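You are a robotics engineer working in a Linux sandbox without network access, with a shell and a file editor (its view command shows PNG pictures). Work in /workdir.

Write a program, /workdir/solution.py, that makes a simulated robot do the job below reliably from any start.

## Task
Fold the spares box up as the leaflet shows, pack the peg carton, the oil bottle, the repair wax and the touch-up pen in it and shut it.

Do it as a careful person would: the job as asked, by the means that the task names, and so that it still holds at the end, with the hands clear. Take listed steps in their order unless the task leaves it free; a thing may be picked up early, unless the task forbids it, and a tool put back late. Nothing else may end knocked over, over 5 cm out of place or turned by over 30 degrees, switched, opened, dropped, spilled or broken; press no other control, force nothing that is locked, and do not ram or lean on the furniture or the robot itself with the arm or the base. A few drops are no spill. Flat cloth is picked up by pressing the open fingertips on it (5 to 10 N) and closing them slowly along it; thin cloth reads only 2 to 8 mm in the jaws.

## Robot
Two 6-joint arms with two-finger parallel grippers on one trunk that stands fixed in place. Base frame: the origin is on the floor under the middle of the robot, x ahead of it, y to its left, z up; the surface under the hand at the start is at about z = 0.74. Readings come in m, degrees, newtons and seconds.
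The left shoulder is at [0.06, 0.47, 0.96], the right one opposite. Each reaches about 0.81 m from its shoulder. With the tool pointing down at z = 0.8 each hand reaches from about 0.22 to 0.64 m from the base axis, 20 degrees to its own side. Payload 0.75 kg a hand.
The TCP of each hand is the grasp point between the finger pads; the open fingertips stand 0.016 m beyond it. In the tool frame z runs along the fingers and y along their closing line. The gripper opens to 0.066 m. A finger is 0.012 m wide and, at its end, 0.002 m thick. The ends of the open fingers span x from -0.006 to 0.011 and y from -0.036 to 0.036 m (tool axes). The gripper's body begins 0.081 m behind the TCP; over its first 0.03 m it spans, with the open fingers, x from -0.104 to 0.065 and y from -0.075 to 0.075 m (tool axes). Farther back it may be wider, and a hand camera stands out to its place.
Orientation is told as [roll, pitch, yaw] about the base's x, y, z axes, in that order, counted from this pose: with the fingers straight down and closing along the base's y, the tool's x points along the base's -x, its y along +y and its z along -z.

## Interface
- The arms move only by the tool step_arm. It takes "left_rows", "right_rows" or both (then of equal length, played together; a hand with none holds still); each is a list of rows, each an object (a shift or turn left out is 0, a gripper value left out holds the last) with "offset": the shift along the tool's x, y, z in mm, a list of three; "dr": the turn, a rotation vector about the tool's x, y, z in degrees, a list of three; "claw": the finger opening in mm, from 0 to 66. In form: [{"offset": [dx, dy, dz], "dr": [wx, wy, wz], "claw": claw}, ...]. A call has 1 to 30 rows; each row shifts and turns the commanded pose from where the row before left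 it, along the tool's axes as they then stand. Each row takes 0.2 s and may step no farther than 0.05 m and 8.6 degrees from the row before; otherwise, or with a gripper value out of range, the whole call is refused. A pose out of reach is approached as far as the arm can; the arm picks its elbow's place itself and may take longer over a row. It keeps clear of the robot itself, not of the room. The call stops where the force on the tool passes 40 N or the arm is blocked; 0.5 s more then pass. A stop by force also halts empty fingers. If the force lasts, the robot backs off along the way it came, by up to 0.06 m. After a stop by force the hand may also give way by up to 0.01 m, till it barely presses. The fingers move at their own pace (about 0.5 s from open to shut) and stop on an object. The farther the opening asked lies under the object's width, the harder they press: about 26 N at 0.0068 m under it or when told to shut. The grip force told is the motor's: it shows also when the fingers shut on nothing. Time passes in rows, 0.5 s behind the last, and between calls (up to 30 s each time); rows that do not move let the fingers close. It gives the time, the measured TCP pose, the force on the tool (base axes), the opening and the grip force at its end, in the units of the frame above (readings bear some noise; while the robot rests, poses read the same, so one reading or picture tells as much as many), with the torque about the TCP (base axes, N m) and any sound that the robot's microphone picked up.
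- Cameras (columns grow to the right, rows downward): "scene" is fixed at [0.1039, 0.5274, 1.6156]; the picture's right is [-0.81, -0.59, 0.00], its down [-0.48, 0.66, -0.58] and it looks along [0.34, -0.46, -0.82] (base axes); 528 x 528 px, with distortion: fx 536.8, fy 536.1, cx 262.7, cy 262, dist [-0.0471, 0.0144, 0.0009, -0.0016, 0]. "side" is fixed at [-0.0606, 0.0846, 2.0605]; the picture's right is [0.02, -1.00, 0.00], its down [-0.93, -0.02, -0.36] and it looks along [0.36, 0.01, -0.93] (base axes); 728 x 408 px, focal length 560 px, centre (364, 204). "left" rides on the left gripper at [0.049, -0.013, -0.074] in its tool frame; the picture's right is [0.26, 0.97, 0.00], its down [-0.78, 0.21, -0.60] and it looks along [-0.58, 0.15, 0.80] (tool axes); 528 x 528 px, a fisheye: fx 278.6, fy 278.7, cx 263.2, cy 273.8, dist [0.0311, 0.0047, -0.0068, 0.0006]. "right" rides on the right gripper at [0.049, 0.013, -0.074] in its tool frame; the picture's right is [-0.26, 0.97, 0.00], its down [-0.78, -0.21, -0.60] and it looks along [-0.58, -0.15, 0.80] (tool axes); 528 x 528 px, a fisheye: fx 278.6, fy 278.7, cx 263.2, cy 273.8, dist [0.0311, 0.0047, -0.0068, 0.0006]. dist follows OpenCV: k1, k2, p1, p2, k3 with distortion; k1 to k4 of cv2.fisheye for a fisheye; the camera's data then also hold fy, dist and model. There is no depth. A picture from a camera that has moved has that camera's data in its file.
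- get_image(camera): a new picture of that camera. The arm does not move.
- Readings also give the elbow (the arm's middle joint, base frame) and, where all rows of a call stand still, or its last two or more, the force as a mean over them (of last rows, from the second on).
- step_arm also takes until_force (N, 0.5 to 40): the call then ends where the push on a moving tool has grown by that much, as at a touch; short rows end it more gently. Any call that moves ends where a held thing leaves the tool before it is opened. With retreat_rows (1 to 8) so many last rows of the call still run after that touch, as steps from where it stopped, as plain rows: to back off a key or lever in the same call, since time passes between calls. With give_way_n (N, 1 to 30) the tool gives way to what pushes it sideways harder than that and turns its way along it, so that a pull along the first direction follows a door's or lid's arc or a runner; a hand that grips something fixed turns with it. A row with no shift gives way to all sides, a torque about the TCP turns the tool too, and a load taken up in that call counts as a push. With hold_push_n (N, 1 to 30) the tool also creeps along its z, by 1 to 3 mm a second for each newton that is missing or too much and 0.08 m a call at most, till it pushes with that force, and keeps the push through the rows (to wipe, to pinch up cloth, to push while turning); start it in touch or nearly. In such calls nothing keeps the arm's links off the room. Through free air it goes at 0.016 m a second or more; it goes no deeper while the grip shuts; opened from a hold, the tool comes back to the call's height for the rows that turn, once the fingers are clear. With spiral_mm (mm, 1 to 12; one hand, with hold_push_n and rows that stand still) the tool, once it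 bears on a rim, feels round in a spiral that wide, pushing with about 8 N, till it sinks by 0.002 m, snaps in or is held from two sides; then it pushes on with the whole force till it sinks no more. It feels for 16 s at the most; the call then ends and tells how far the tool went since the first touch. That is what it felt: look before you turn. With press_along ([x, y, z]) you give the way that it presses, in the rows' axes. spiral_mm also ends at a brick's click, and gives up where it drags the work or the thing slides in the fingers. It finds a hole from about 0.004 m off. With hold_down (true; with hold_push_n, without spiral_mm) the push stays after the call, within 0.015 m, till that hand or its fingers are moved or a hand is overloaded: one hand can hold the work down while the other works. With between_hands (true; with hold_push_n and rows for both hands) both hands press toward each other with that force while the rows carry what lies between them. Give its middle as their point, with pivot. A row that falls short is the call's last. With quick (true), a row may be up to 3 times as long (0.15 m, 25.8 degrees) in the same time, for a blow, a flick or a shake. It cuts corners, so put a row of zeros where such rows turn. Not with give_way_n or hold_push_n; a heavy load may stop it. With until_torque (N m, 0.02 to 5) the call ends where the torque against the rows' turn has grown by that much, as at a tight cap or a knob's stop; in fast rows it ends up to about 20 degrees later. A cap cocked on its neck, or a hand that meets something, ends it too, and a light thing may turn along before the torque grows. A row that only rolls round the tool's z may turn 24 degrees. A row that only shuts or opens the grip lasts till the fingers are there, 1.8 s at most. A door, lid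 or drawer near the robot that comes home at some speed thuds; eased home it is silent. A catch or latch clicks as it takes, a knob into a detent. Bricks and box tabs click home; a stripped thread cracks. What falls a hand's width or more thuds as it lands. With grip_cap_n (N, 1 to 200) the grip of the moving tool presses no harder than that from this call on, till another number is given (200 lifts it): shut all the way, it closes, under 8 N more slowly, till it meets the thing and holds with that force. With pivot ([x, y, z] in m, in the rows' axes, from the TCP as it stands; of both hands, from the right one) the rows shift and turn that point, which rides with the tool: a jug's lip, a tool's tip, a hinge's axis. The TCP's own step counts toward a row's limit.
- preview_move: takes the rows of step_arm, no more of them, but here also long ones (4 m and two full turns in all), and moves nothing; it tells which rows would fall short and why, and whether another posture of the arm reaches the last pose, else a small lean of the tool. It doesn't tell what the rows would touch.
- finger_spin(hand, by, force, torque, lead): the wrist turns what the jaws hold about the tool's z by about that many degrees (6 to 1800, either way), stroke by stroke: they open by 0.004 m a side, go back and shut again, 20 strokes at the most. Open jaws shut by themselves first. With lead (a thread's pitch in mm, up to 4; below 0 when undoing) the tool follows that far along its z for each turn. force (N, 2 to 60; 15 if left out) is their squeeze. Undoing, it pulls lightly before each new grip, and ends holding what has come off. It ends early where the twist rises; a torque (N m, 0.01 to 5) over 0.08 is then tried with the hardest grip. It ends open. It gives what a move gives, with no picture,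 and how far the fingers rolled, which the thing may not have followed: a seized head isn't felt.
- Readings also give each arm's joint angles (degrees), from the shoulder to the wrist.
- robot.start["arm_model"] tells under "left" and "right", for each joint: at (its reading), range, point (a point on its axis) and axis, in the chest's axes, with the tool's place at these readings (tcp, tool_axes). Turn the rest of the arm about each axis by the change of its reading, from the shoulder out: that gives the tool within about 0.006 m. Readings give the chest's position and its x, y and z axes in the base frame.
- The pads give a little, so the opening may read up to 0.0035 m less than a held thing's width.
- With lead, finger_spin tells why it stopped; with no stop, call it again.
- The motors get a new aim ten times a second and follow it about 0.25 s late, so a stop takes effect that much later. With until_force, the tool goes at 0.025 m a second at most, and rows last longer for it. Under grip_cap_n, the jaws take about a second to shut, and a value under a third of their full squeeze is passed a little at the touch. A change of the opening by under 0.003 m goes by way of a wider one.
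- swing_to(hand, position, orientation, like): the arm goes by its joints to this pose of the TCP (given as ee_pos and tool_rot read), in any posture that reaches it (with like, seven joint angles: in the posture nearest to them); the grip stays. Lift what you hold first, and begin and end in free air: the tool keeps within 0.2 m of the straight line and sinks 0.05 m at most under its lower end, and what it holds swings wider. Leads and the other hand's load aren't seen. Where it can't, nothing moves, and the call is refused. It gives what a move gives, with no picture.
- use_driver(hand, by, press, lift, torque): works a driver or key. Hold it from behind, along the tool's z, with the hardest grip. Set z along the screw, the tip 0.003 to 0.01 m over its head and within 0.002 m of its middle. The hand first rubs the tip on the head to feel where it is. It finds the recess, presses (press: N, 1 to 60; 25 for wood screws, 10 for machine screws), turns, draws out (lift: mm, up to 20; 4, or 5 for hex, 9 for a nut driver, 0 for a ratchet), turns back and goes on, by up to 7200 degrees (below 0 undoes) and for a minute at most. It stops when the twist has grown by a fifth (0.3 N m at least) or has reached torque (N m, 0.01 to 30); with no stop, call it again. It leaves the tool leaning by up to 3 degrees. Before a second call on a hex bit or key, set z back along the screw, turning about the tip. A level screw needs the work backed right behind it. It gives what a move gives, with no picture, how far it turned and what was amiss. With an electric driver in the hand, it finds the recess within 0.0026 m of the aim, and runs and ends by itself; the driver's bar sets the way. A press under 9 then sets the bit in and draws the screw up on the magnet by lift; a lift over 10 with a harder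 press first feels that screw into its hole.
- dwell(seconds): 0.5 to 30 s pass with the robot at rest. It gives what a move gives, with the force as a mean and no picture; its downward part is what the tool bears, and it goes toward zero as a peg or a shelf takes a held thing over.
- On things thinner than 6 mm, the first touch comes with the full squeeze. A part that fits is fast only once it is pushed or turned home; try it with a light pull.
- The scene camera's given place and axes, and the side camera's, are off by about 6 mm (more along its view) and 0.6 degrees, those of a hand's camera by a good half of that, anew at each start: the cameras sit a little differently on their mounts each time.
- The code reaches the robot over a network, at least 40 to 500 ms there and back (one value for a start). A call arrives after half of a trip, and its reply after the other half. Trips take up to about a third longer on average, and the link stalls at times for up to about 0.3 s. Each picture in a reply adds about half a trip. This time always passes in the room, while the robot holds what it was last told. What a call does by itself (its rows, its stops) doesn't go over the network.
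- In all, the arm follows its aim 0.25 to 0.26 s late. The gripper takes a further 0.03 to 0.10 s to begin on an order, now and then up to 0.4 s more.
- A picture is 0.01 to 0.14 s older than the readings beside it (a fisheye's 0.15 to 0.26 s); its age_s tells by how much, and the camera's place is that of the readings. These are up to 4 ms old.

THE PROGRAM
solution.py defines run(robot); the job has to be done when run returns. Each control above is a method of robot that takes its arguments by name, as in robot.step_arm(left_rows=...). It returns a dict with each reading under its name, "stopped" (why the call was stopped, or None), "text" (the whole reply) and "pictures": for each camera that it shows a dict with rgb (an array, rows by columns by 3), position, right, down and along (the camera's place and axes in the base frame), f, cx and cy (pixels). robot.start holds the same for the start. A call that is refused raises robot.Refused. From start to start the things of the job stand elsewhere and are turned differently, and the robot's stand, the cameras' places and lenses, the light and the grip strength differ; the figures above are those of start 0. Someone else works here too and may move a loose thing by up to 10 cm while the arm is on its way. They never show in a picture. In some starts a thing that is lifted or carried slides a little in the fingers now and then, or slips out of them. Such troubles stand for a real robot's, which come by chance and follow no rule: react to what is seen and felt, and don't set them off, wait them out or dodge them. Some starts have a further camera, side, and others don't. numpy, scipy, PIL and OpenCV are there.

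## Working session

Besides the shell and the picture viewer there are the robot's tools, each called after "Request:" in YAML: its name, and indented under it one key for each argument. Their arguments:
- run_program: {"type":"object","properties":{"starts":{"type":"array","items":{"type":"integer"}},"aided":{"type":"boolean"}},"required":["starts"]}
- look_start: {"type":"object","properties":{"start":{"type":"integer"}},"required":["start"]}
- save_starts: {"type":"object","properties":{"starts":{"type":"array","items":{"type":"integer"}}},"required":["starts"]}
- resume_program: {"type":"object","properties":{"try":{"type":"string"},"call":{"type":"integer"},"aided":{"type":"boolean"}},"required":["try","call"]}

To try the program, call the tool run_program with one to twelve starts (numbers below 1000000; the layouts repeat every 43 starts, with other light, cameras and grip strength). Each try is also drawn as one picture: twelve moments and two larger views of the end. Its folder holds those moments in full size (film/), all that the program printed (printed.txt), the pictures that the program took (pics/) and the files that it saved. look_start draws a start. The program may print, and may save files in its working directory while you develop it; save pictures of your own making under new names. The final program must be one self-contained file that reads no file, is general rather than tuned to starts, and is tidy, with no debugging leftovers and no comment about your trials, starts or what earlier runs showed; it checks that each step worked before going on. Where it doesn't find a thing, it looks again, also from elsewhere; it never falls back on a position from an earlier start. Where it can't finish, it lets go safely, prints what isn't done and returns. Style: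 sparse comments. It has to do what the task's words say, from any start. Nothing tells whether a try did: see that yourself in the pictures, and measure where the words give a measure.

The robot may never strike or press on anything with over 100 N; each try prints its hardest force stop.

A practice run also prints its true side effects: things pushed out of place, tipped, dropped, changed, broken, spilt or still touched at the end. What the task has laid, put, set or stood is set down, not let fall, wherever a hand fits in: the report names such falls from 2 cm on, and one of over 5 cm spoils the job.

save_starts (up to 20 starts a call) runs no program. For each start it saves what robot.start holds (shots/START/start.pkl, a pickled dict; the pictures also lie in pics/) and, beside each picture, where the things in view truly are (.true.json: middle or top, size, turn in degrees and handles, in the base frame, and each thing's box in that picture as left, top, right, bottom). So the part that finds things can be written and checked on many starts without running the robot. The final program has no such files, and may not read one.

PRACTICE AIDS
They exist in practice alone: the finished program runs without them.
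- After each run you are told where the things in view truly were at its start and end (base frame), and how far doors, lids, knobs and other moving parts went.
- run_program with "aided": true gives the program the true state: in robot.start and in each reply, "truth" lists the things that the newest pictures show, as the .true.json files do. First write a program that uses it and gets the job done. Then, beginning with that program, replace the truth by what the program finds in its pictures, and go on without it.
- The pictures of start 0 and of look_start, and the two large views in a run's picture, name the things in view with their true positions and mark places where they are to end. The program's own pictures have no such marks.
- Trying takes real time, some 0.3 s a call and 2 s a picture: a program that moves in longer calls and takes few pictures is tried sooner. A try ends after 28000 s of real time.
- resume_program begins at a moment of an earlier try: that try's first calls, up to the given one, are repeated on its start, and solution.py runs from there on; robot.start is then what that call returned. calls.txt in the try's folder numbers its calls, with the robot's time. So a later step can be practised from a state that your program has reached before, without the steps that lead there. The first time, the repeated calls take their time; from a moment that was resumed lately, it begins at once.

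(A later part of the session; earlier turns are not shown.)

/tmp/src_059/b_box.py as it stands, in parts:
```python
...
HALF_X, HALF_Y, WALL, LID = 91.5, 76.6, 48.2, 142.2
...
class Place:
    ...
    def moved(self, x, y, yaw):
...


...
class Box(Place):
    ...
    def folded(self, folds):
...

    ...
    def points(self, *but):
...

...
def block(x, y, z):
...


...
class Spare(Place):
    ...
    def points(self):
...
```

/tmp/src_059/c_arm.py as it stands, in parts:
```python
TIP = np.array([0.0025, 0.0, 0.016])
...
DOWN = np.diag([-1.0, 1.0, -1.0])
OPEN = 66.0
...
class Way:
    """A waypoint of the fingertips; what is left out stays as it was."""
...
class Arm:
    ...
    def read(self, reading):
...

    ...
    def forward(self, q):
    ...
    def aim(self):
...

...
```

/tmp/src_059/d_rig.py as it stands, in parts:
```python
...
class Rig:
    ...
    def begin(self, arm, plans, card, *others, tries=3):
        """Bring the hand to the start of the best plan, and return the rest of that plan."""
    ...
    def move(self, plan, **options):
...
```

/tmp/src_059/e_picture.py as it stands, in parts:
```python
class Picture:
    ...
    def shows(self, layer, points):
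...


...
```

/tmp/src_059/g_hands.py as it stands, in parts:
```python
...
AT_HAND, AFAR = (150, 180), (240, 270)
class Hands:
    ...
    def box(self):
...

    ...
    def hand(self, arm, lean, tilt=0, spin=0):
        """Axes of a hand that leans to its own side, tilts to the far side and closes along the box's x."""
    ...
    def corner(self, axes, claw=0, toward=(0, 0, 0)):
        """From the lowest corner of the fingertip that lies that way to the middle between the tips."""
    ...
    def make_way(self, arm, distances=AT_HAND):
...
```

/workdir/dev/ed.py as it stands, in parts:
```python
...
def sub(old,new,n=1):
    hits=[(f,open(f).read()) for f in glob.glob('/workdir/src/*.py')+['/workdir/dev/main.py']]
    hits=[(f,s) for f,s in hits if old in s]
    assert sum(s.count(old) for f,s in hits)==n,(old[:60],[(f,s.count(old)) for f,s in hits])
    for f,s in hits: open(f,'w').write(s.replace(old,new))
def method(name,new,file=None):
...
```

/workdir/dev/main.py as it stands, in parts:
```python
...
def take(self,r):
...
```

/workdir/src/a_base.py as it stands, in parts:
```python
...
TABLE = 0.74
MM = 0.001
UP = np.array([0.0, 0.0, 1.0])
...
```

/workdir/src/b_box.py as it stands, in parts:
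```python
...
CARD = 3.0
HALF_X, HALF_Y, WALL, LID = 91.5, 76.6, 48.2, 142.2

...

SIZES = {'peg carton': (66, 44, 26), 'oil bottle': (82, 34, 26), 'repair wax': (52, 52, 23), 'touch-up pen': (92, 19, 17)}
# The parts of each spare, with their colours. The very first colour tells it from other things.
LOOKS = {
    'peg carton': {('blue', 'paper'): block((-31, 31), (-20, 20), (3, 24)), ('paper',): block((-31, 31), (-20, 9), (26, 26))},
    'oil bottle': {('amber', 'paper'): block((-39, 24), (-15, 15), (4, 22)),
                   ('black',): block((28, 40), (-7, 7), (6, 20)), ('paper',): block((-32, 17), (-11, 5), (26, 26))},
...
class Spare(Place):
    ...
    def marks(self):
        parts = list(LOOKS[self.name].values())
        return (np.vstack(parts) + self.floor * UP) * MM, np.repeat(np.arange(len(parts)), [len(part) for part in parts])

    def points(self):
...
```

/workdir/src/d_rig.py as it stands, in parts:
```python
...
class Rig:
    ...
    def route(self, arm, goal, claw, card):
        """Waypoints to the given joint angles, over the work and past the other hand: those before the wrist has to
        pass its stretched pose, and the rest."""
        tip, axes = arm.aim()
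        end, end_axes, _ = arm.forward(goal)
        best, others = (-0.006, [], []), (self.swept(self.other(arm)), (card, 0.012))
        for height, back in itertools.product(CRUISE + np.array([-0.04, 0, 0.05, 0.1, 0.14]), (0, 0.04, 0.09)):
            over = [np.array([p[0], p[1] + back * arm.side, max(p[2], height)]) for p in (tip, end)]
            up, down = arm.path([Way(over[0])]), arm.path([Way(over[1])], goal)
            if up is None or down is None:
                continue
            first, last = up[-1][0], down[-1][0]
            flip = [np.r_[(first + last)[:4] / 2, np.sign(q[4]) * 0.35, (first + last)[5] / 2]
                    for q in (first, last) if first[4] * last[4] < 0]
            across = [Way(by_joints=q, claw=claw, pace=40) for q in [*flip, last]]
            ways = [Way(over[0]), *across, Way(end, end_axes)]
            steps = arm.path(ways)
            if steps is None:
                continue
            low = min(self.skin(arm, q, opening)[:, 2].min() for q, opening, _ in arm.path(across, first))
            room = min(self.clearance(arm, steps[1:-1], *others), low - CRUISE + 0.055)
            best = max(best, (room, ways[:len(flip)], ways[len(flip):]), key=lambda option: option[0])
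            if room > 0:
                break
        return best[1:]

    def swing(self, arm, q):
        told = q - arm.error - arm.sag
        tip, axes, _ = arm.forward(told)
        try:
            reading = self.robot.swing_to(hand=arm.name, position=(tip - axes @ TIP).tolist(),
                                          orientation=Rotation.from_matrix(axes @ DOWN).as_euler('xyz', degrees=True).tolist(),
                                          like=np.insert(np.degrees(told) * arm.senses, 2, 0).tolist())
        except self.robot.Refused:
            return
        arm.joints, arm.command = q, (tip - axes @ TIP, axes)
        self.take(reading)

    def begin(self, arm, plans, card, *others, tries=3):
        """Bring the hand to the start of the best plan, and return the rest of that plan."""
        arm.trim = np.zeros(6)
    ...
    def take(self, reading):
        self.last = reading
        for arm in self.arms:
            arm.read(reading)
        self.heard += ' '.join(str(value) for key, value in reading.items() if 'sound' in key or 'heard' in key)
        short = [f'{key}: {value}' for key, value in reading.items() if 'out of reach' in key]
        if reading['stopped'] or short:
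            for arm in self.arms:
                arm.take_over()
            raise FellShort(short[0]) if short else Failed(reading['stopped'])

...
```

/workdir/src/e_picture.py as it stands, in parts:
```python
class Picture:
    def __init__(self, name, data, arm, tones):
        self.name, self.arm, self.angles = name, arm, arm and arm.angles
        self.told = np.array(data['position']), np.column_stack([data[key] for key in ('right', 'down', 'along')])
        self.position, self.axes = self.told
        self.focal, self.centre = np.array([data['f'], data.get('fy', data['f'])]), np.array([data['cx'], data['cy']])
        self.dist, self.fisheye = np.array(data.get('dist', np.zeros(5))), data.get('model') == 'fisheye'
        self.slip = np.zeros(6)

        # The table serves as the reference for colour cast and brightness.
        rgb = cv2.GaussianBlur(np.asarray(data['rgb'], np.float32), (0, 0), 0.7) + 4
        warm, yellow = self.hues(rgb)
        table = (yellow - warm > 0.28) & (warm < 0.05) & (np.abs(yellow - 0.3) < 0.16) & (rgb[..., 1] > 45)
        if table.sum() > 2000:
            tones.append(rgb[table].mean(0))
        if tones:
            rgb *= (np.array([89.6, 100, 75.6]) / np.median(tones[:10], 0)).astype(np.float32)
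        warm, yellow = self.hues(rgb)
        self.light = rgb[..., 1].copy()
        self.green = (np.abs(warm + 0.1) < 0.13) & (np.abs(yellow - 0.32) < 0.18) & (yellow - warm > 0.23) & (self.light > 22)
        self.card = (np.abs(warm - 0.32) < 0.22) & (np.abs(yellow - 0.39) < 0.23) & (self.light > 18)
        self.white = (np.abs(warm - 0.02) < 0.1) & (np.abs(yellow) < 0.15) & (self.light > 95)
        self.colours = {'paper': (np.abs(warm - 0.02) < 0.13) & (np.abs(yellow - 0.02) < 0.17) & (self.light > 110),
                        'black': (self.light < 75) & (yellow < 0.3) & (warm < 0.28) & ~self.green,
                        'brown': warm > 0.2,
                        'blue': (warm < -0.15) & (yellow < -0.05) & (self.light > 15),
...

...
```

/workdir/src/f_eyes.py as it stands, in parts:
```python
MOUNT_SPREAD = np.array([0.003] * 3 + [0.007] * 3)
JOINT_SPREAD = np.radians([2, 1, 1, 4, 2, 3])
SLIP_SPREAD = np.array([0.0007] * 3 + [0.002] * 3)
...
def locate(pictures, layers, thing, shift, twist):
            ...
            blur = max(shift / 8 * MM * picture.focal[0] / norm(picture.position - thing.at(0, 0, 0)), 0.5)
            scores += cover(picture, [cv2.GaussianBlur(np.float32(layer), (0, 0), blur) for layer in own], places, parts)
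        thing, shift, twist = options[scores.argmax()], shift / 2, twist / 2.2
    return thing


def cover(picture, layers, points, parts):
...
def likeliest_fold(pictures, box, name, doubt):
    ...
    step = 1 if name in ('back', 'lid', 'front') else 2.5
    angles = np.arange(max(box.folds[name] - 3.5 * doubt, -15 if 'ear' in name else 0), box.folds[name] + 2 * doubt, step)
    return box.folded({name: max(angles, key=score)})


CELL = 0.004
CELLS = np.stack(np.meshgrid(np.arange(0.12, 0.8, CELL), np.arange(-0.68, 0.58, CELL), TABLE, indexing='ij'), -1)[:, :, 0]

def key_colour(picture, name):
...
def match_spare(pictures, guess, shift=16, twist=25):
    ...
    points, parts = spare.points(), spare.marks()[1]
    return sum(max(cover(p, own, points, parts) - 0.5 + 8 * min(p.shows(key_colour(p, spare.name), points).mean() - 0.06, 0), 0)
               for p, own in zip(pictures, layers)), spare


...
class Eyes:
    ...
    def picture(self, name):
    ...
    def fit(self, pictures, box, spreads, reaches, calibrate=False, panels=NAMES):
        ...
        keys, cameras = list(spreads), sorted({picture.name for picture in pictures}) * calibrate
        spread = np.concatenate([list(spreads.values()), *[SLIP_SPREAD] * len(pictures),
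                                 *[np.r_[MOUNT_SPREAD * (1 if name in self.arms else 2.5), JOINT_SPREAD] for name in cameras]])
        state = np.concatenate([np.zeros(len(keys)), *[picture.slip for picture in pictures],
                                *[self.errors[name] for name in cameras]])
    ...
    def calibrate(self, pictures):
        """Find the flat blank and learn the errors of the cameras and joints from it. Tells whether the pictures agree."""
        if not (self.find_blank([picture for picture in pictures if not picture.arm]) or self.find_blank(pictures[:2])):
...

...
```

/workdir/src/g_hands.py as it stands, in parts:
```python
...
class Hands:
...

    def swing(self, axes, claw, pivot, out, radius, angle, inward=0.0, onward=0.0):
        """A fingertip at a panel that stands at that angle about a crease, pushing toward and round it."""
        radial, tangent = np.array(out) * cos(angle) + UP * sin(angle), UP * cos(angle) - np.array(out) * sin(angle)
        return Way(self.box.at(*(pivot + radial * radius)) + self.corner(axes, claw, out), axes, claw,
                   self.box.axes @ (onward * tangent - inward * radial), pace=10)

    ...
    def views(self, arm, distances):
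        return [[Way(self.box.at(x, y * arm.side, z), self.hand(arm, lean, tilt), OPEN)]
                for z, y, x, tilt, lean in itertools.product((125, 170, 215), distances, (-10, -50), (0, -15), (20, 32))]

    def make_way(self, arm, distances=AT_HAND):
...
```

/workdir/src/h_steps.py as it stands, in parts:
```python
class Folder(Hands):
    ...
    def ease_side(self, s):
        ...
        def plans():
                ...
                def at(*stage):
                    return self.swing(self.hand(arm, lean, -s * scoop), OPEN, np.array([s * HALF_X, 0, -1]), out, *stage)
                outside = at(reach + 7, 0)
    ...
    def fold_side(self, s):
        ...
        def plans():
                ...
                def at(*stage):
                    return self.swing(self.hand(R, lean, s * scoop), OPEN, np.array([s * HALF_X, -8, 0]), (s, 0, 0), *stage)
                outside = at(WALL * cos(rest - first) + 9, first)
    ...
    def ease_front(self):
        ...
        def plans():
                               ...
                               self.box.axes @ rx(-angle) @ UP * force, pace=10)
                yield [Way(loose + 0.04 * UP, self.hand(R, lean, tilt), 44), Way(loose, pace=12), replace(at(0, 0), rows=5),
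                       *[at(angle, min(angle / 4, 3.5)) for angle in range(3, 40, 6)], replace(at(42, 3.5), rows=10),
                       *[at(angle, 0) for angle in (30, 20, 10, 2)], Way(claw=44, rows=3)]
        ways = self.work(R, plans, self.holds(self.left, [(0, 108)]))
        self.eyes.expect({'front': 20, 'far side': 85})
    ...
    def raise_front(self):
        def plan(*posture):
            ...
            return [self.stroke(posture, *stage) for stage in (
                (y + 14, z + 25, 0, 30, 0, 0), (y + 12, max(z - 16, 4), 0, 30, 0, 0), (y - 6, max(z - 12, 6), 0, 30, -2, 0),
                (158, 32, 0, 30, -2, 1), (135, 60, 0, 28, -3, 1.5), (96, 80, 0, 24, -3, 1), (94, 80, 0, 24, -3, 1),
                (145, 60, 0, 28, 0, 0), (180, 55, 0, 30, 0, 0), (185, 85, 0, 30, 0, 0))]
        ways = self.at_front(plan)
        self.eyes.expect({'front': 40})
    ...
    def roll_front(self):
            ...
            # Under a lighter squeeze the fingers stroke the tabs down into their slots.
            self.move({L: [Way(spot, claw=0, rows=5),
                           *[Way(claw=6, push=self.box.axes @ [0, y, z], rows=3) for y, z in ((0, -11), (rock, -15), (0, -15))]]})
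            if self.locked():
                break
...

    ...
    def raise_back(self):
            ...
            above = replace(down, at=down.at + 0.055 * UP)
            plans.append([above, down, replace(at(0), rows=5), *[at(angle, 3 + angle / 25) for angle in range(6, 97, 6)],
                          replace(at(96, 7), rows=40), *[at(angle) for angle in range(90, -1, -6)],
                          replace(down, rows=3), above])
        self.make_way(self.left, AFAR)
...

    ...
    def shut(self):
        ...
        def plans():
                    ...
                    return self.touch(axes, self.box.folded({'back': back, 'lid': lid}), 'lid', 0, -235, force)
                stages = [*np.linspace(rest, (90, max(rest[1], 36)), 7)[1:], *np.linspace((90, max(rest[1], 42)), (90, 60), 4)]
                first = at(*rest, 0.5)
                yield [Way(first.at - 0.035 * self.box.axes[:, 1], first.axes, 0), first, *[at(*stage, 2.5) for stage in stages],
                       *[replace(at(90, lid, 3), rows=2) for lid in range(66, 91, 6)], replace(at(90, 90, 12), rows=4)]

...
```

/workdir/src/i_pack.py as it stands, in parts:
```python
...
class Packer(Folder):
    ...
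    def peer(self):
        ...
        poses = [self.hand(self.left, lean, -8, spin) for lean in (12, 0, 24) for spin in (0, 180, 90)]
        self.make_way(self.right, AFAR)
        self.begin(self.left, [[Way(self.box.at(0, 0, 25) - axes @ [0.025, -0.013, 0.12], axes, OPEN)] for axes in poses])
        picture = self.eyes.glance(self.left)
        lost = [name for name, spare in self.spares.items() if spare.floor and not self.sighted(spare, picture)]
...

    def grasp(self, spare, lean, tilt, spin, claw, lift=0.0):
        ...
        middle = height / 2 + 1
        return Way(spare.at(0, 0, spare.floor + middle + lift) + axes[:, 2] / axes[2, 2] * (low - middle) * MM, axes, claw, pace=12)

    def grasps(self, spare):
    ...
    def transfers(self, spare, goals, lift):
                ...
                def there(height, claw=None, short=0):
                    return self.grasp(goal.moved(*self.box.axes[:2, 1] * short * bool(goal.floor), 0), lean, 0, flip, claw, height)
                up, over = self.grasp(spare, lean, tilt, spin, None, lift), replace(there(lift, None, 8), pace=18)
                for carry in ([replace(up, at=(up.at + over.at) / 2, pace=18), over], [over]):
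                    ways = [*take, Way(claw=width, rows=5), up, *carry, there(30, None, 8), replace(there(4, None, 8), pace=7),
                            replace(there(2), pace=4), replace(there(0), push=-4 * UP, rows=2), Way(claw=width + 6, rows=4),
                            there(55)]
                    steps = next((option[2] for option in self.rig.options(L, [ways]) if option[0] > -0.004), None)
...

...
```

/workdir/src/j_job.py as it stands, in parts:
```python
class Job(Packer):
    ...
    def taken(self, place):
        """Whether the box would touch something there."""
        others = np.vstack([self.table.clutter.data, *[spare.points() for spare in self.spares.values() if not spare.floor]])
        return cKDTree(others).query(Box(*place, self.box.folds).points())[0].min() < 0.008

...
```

```bash
cd /workdir/dev && cat > /tmp/x.py <<'E'
from ed import sub, method
sub("HALF_X, HALF_Y, WALL, LID = 91.5, 76.6, 48.2, 142.2","HALF_X, HALF_Y, WALL = 91.5, 76.6, 48.2")
sub("        self.last = reading\n","")
sub("        tip, axes = arm.aim()\n        end, end_axes","        tip = arm.aim()[0]\n        end, end_axes")
sub("'oil bottle': (82, 34, 26), 'repair wax'","'oil bottle': (82, 34, 26),\n         'repair wax'")
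sub("(3, 24)), ('paper',): block((-31, 31)","(3, 24)),\n                   ('paper',): block((-31, 31)")
sub("""        return (np.vstack(parts) + self.floor * UP) * MM, np.repeat(np.arange(len(parts)), [len(part) for part in parts])
""","""        owners = np.repeat(np.arange(len(parts)), [len(part) for part in parts])
        return (np.vstack(parts) + self.floor * UP) * MM, owners
""")
method('swing','''
    def swing(self, arm, q):
        """Go by the joints to these angles. Where that is refused, the rows that follow have to do it."""
        told = q - arm.error - arm.sag
        tip, axes, _ = arm.forward(told)
        tcp, angles = tip - axes @ TIP, Rotation.from_matrix(axes @ DOWN).as_euler('xyz', degrees=True)
        try:
            reading = self.robot.swing_to(hand=arm.name, position=tcp.tolist(), orientation=angles.tolist(),
                                          like=np.insert(np.degrees(told) * arm.senses, 2, 0).tolist())
        except self.robot.Refused:
            return
        arm.joints, arm.command = q, (tcp, axes)
        self.take(reading)
''','d_')
sub("self.green = (np.abs(warm + 0.1) < 0.13) & (np.abs(yellow - 0.32) < 0.18) & (yellow - warm > 0.23) & (self.light > 22)","self.green = ((np.abs(warm + 0.1) < 0.13) & (np.abs(yellow - 0.32) < 0.18) & (yellow - warm > 0.23)\n                      & (self.light > 22))")
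sub("""            scores += cover(picture, [cv2.GaussianBlur(np.float32(layer), (0, 0), blur) for layer in own], places, parts)
""","""            blurred = [cv2.GaussianBlur(np.float32(layer), (0, 0), blur) for layer in own]
            scores += cover(picture, blurred, places, parts)
""")
sub("""    angles = np.arange(max(box.folds[name] - 3.5 * doubt, -15 if 'ear' in name else 0), box.folds[name] + 2 * doubt, step)
    return box.folded({name: max(angles, key=score)})
""","""    least = max(box.folds[name] - 3.5 * doubt, -15 if 'ear' in name else 0)
    return box.folded({name: max(np.arange(least, box.folds[name] + 2 * doubt, step), key=score)})
""")
sub("CELLS = np.stack(np.meshgrid(np.arange(0.12, 0.8, CELL), np.arange(-0.68, 0.58, CELL), TABLE, indexing='ij'), -1)[:, :, 0]","CELLS = np.dstack(np.meshgrid(np.arange(0.12, 0.8, CELL), np.arange(-0.68, 0.58, CELL), TABLE, indexing='ij'))")
sub("""    return sum(max(cover(p, own, points, parts) - 0.5 + 8 * min(p.shows(key_colour(p, spare.name), points).mean() - 0.06, 0), 0)
               for p, own in zip(pictures, layers)), spare
""","""    covers = np.array([cover(picture, own, points, parts) for picture, own in zip(pictures, layers)])
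    keyed = np.array([picture.shows(key_colour(picture, spare.name), points).mean() for picture in pictures])
    return np.maximum(covers - 0.5 + 8 * np.minimum(keyed - 0.06, 0), 0).sum(), spare
""")
sub("""        spread = np.concatenate([list(spreads.values()), *[SLIP_SPREAD] * len(pictures),
                                 *[np.r_[MOUNT_SPREAD * (1 if name in self.arms else 2.5), JOINT_SPREAD] for name in cameras]])
""","""        mounts = [np.r_[MOUNT_SPREAD * (1 if name in self.arms else 2.5), JOINT_SPREAD] for name in cameras]
        spread = np.concatenate([list(spreads.values()), *[SLIP_SPREAD] * len(pictures), *mounts])
""")
sub("Find the flat blank and learn the errors of the cameras and joints from it. Tells whether the pictures agree.","Find the flat blank and learn the errors of cameras and joints from it. True if the pictures agree.")
sub("""        return [[Way(self.box.at(x, y * arm.side, z), self.hand(arm, lean, tilt), OPEN)]
                for z, y, x, tilt, lean in itertools.product((125, 170, 215), distances, (-10, -50), (0, -15), (20, 32))]
""","""        options = itertools.product((125, 170, 215), distances, (-10, -50), (0, -15), (20, 32))
        return [[Way(self.box.at(x, y * arm.side, z), self.hand(arm, lean, tilt), OPEN)]
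                for z, y, x, tilt, lean in options]
""")
sub("    def swing(self, axes, claw, pivot, out, radius, angle, inward=0.0, onward=0.0):","    def about(self, pivot, out, axes, radius, angle, inward=0.0, onward=0.0):")
sub("self.corner(axes, claw, out), axes, claw,","self.corner(axes, OPEN, out), axes, OPEN,")
sub("self.swing(self.hand(arm, lean, -s * scoop), OPEN, np.array([s * HALF_X, 0, -1]), out, *stage)","self.about((s * HALF_X, 0, -1), out, self.hand(arm, lean, -s * scoop), *stage)")
sub("self.swing(self.hand(R, lean, s * scoop), OPEN, np.array([s * HALF_X, -8, 0]), (s, 0, 0), *stage)","self.about((s * HALF_X, -8, 0), (s, 0, 0), self.hand(R, lean, s * scoop), *stage)")
sub("""Way(loose, pace=12), replace(at(0, 0), rows=5),
                       *[at(angle, min(angle / 4, 3.5)) for angle in range(3, 40, 6)], replace(at(42, 3.5), rows=10),
                       *[at(angle, 0) for angle in (30, 20, 10, 2)], Way(claw=44, rows=3)]""","""Way(loose, pace=12),
                       replace(at(0, 0), rows=5), *[at(angle, min(angle / 4, 3.5)) for angle in range(3, 40, 6)],
                       replace(at(42, 3.5), rows=10), *[at(angle, 0) for angle in (30, 20, 10, 2)],
                       Way(claw=44, rows=3)]""")
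sub("""(y + 12, max(z - 16, 4), 0, 30, 0, 0), (y - 6, max(z - 12, 6), 0, 30, -2, 0),
                (158, 32, 0, 30, -2, 1), (135, 60, 0, 28, -3, 1.5), (96, 80, 0, 24, -3, 1), (94, 80, 0, 24, -3, 1),
""","""(y + 12, max(z - 16, 4), 0, 30, 0, 0),
                (y - 6, max(z - 12, 6), 0, 30, -2, 0), (158, 32, 0, 30, -2, 1), (135, 60, 0, 28, -3, 1.5),
                (96, 80, 0, 24, -3, 1), (94, 80, 0, 24, -3, 1),
""")
sub("""            self.move({L: [Way(spot, claw=0, rows=5),
                           *[Way(claw=6, push=self.box.axes @ [0, y, z], rows=3) for y, z in ((0, -11), (rock, -15), (0, -15))]]})
""","""            pushes = [self.box.axes @ push for push in ((0, 0, -11), (0, rock, -15), (0, 0, -15))]
            self.move({L: [Way(spot, claw=0, rows=5), *[Way(claw=6, push=push, rows=3) for push in pushes]]})
""")
sub("""replace(at(0), rows=5), *[at(angle, 3 + angle / 25) for angle in range(6, 97, 6)],
                          replace(at(96, 7), rows=40), *[at(angle) for angle in range(90, -1, -6)],
                          replace(down, rows=3), above])""","""replace(at(0), rows=5),
                          *[at(angle, 3 + angle / 25) for angle in range(6, 97, 6)], replace(at(96, 7), rows=40),
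                          *[at(angle) for angle in range(90, -1, -6)], replace(down, rows=3), above])""")
sub("7)[1:], *np.linspace((90, max(rest[1], 42))","7)[1:],\n                          *np.linspace((90, max(rest[1], 42))")
sub("first.axes, 0), first, *[at(*stage, 2.5)","first.axes, 0), first,\n                       *[at(*stage, 2.5)")
sub("""        self.make_way(self.right, AFAR)
        self.begin(self.left, [[Way(self.box.at(0, 0, 25) - axes @ [0.025, -0.013, 0.12], axes, OPEN)] for axes in poses])
""","""        views = [[Way(self.box.at(0, 0, 25) - axes @ [0.025, -0.013, 0.12], axes, OPEN)] for axes in poses]
        self.make_way(self.right, AFAR)
        self.begin(self.left, views)
""")
sub("""        return Way(spare.at(0, 0, spare.floor + middle + lift) + axes[:, 2] / axes[2, 2] * (low - middle) * MM, axes, claw, pace=12)
""","""        tip = spare.at(0, 0, spare.floor + middle + lift) + axes[:, 2] / axes[2, 2] * (low - middle) * MM
        return Way(tip, axes, claw, pace=12)
""")
sub("""                    return self.grasp(goal.moved(*self.box.axes[:2, 1] * short * bool(goal.floor), 0), lean, 0, flip, claw, height)
""","""                    place = goal.moved(*self.box.axes[:2, 1] * short, 0) if goal.floor else goal
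                    return self.grasp(place, lean, 0, flip, claw, height)
""")
sub("""there(30, None, 8), replace(there(4, None, 8), pace=7),
                            replace(there(2), pace=4), replace(there(0), push=-4 * UP, rows=2), Way(claw=width + 6, rows=4),
                            there(55)]""","""there(30, None, 8),
                            replace(there(4, None, 8), pace=7), replace(there(2), pace=4),
                            replace(there(0), push=-4 * UP, rows=2), Way(claw=width + 6, rows=4), there(55)]""")
sub("""        others = np.vstack([self.table.clutter.data, *[spare.points() for spare in self.spares.values() if not spare.floor]])
        return cKDTree(others).query""","""        loose = [spare.points() for spare in self.spares.values() if not spare.floor]
        others = cKDTree(np.vstack([self.table.clutter.data, *loose]))
        return others.query""")
import glob
for i,f in enumerate(sorted(glob.glob('/workdir/src/*.py'))):
    s=open(f).read().strip('\n'); open(f,'w').write('\n\n'*(i>0)+s+'\n')
E
python3 - < /tmp/x.py; cd ..; python3 dev/mk.py final=1; python3 dev/lint.py; cd dev; export OMP_NUM_THREADS=1 OPENBLAS_NUM_THREADS=1; (python3 dry.py 3 & python3 bench2.py 059_start55; wait) 2>&1 | tail -5
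```

```text
once ['run']
attrs never read set()
correct {'self'}
touch {'self'}
grasp {'self'}
1787 lines; >120: 0 max 120
3 blanks []
no gap [192]
059_start55 | peg253/0 oil54/0 rep169/0 tou80/0 13s | peg67/0 oil29/0 rep76/0 tou24/3 7s
3 e0.188 OK 1117 
```

```bash
cd /workdir; python3 dev/mk.py noside=1
```

```text
(no output)
```

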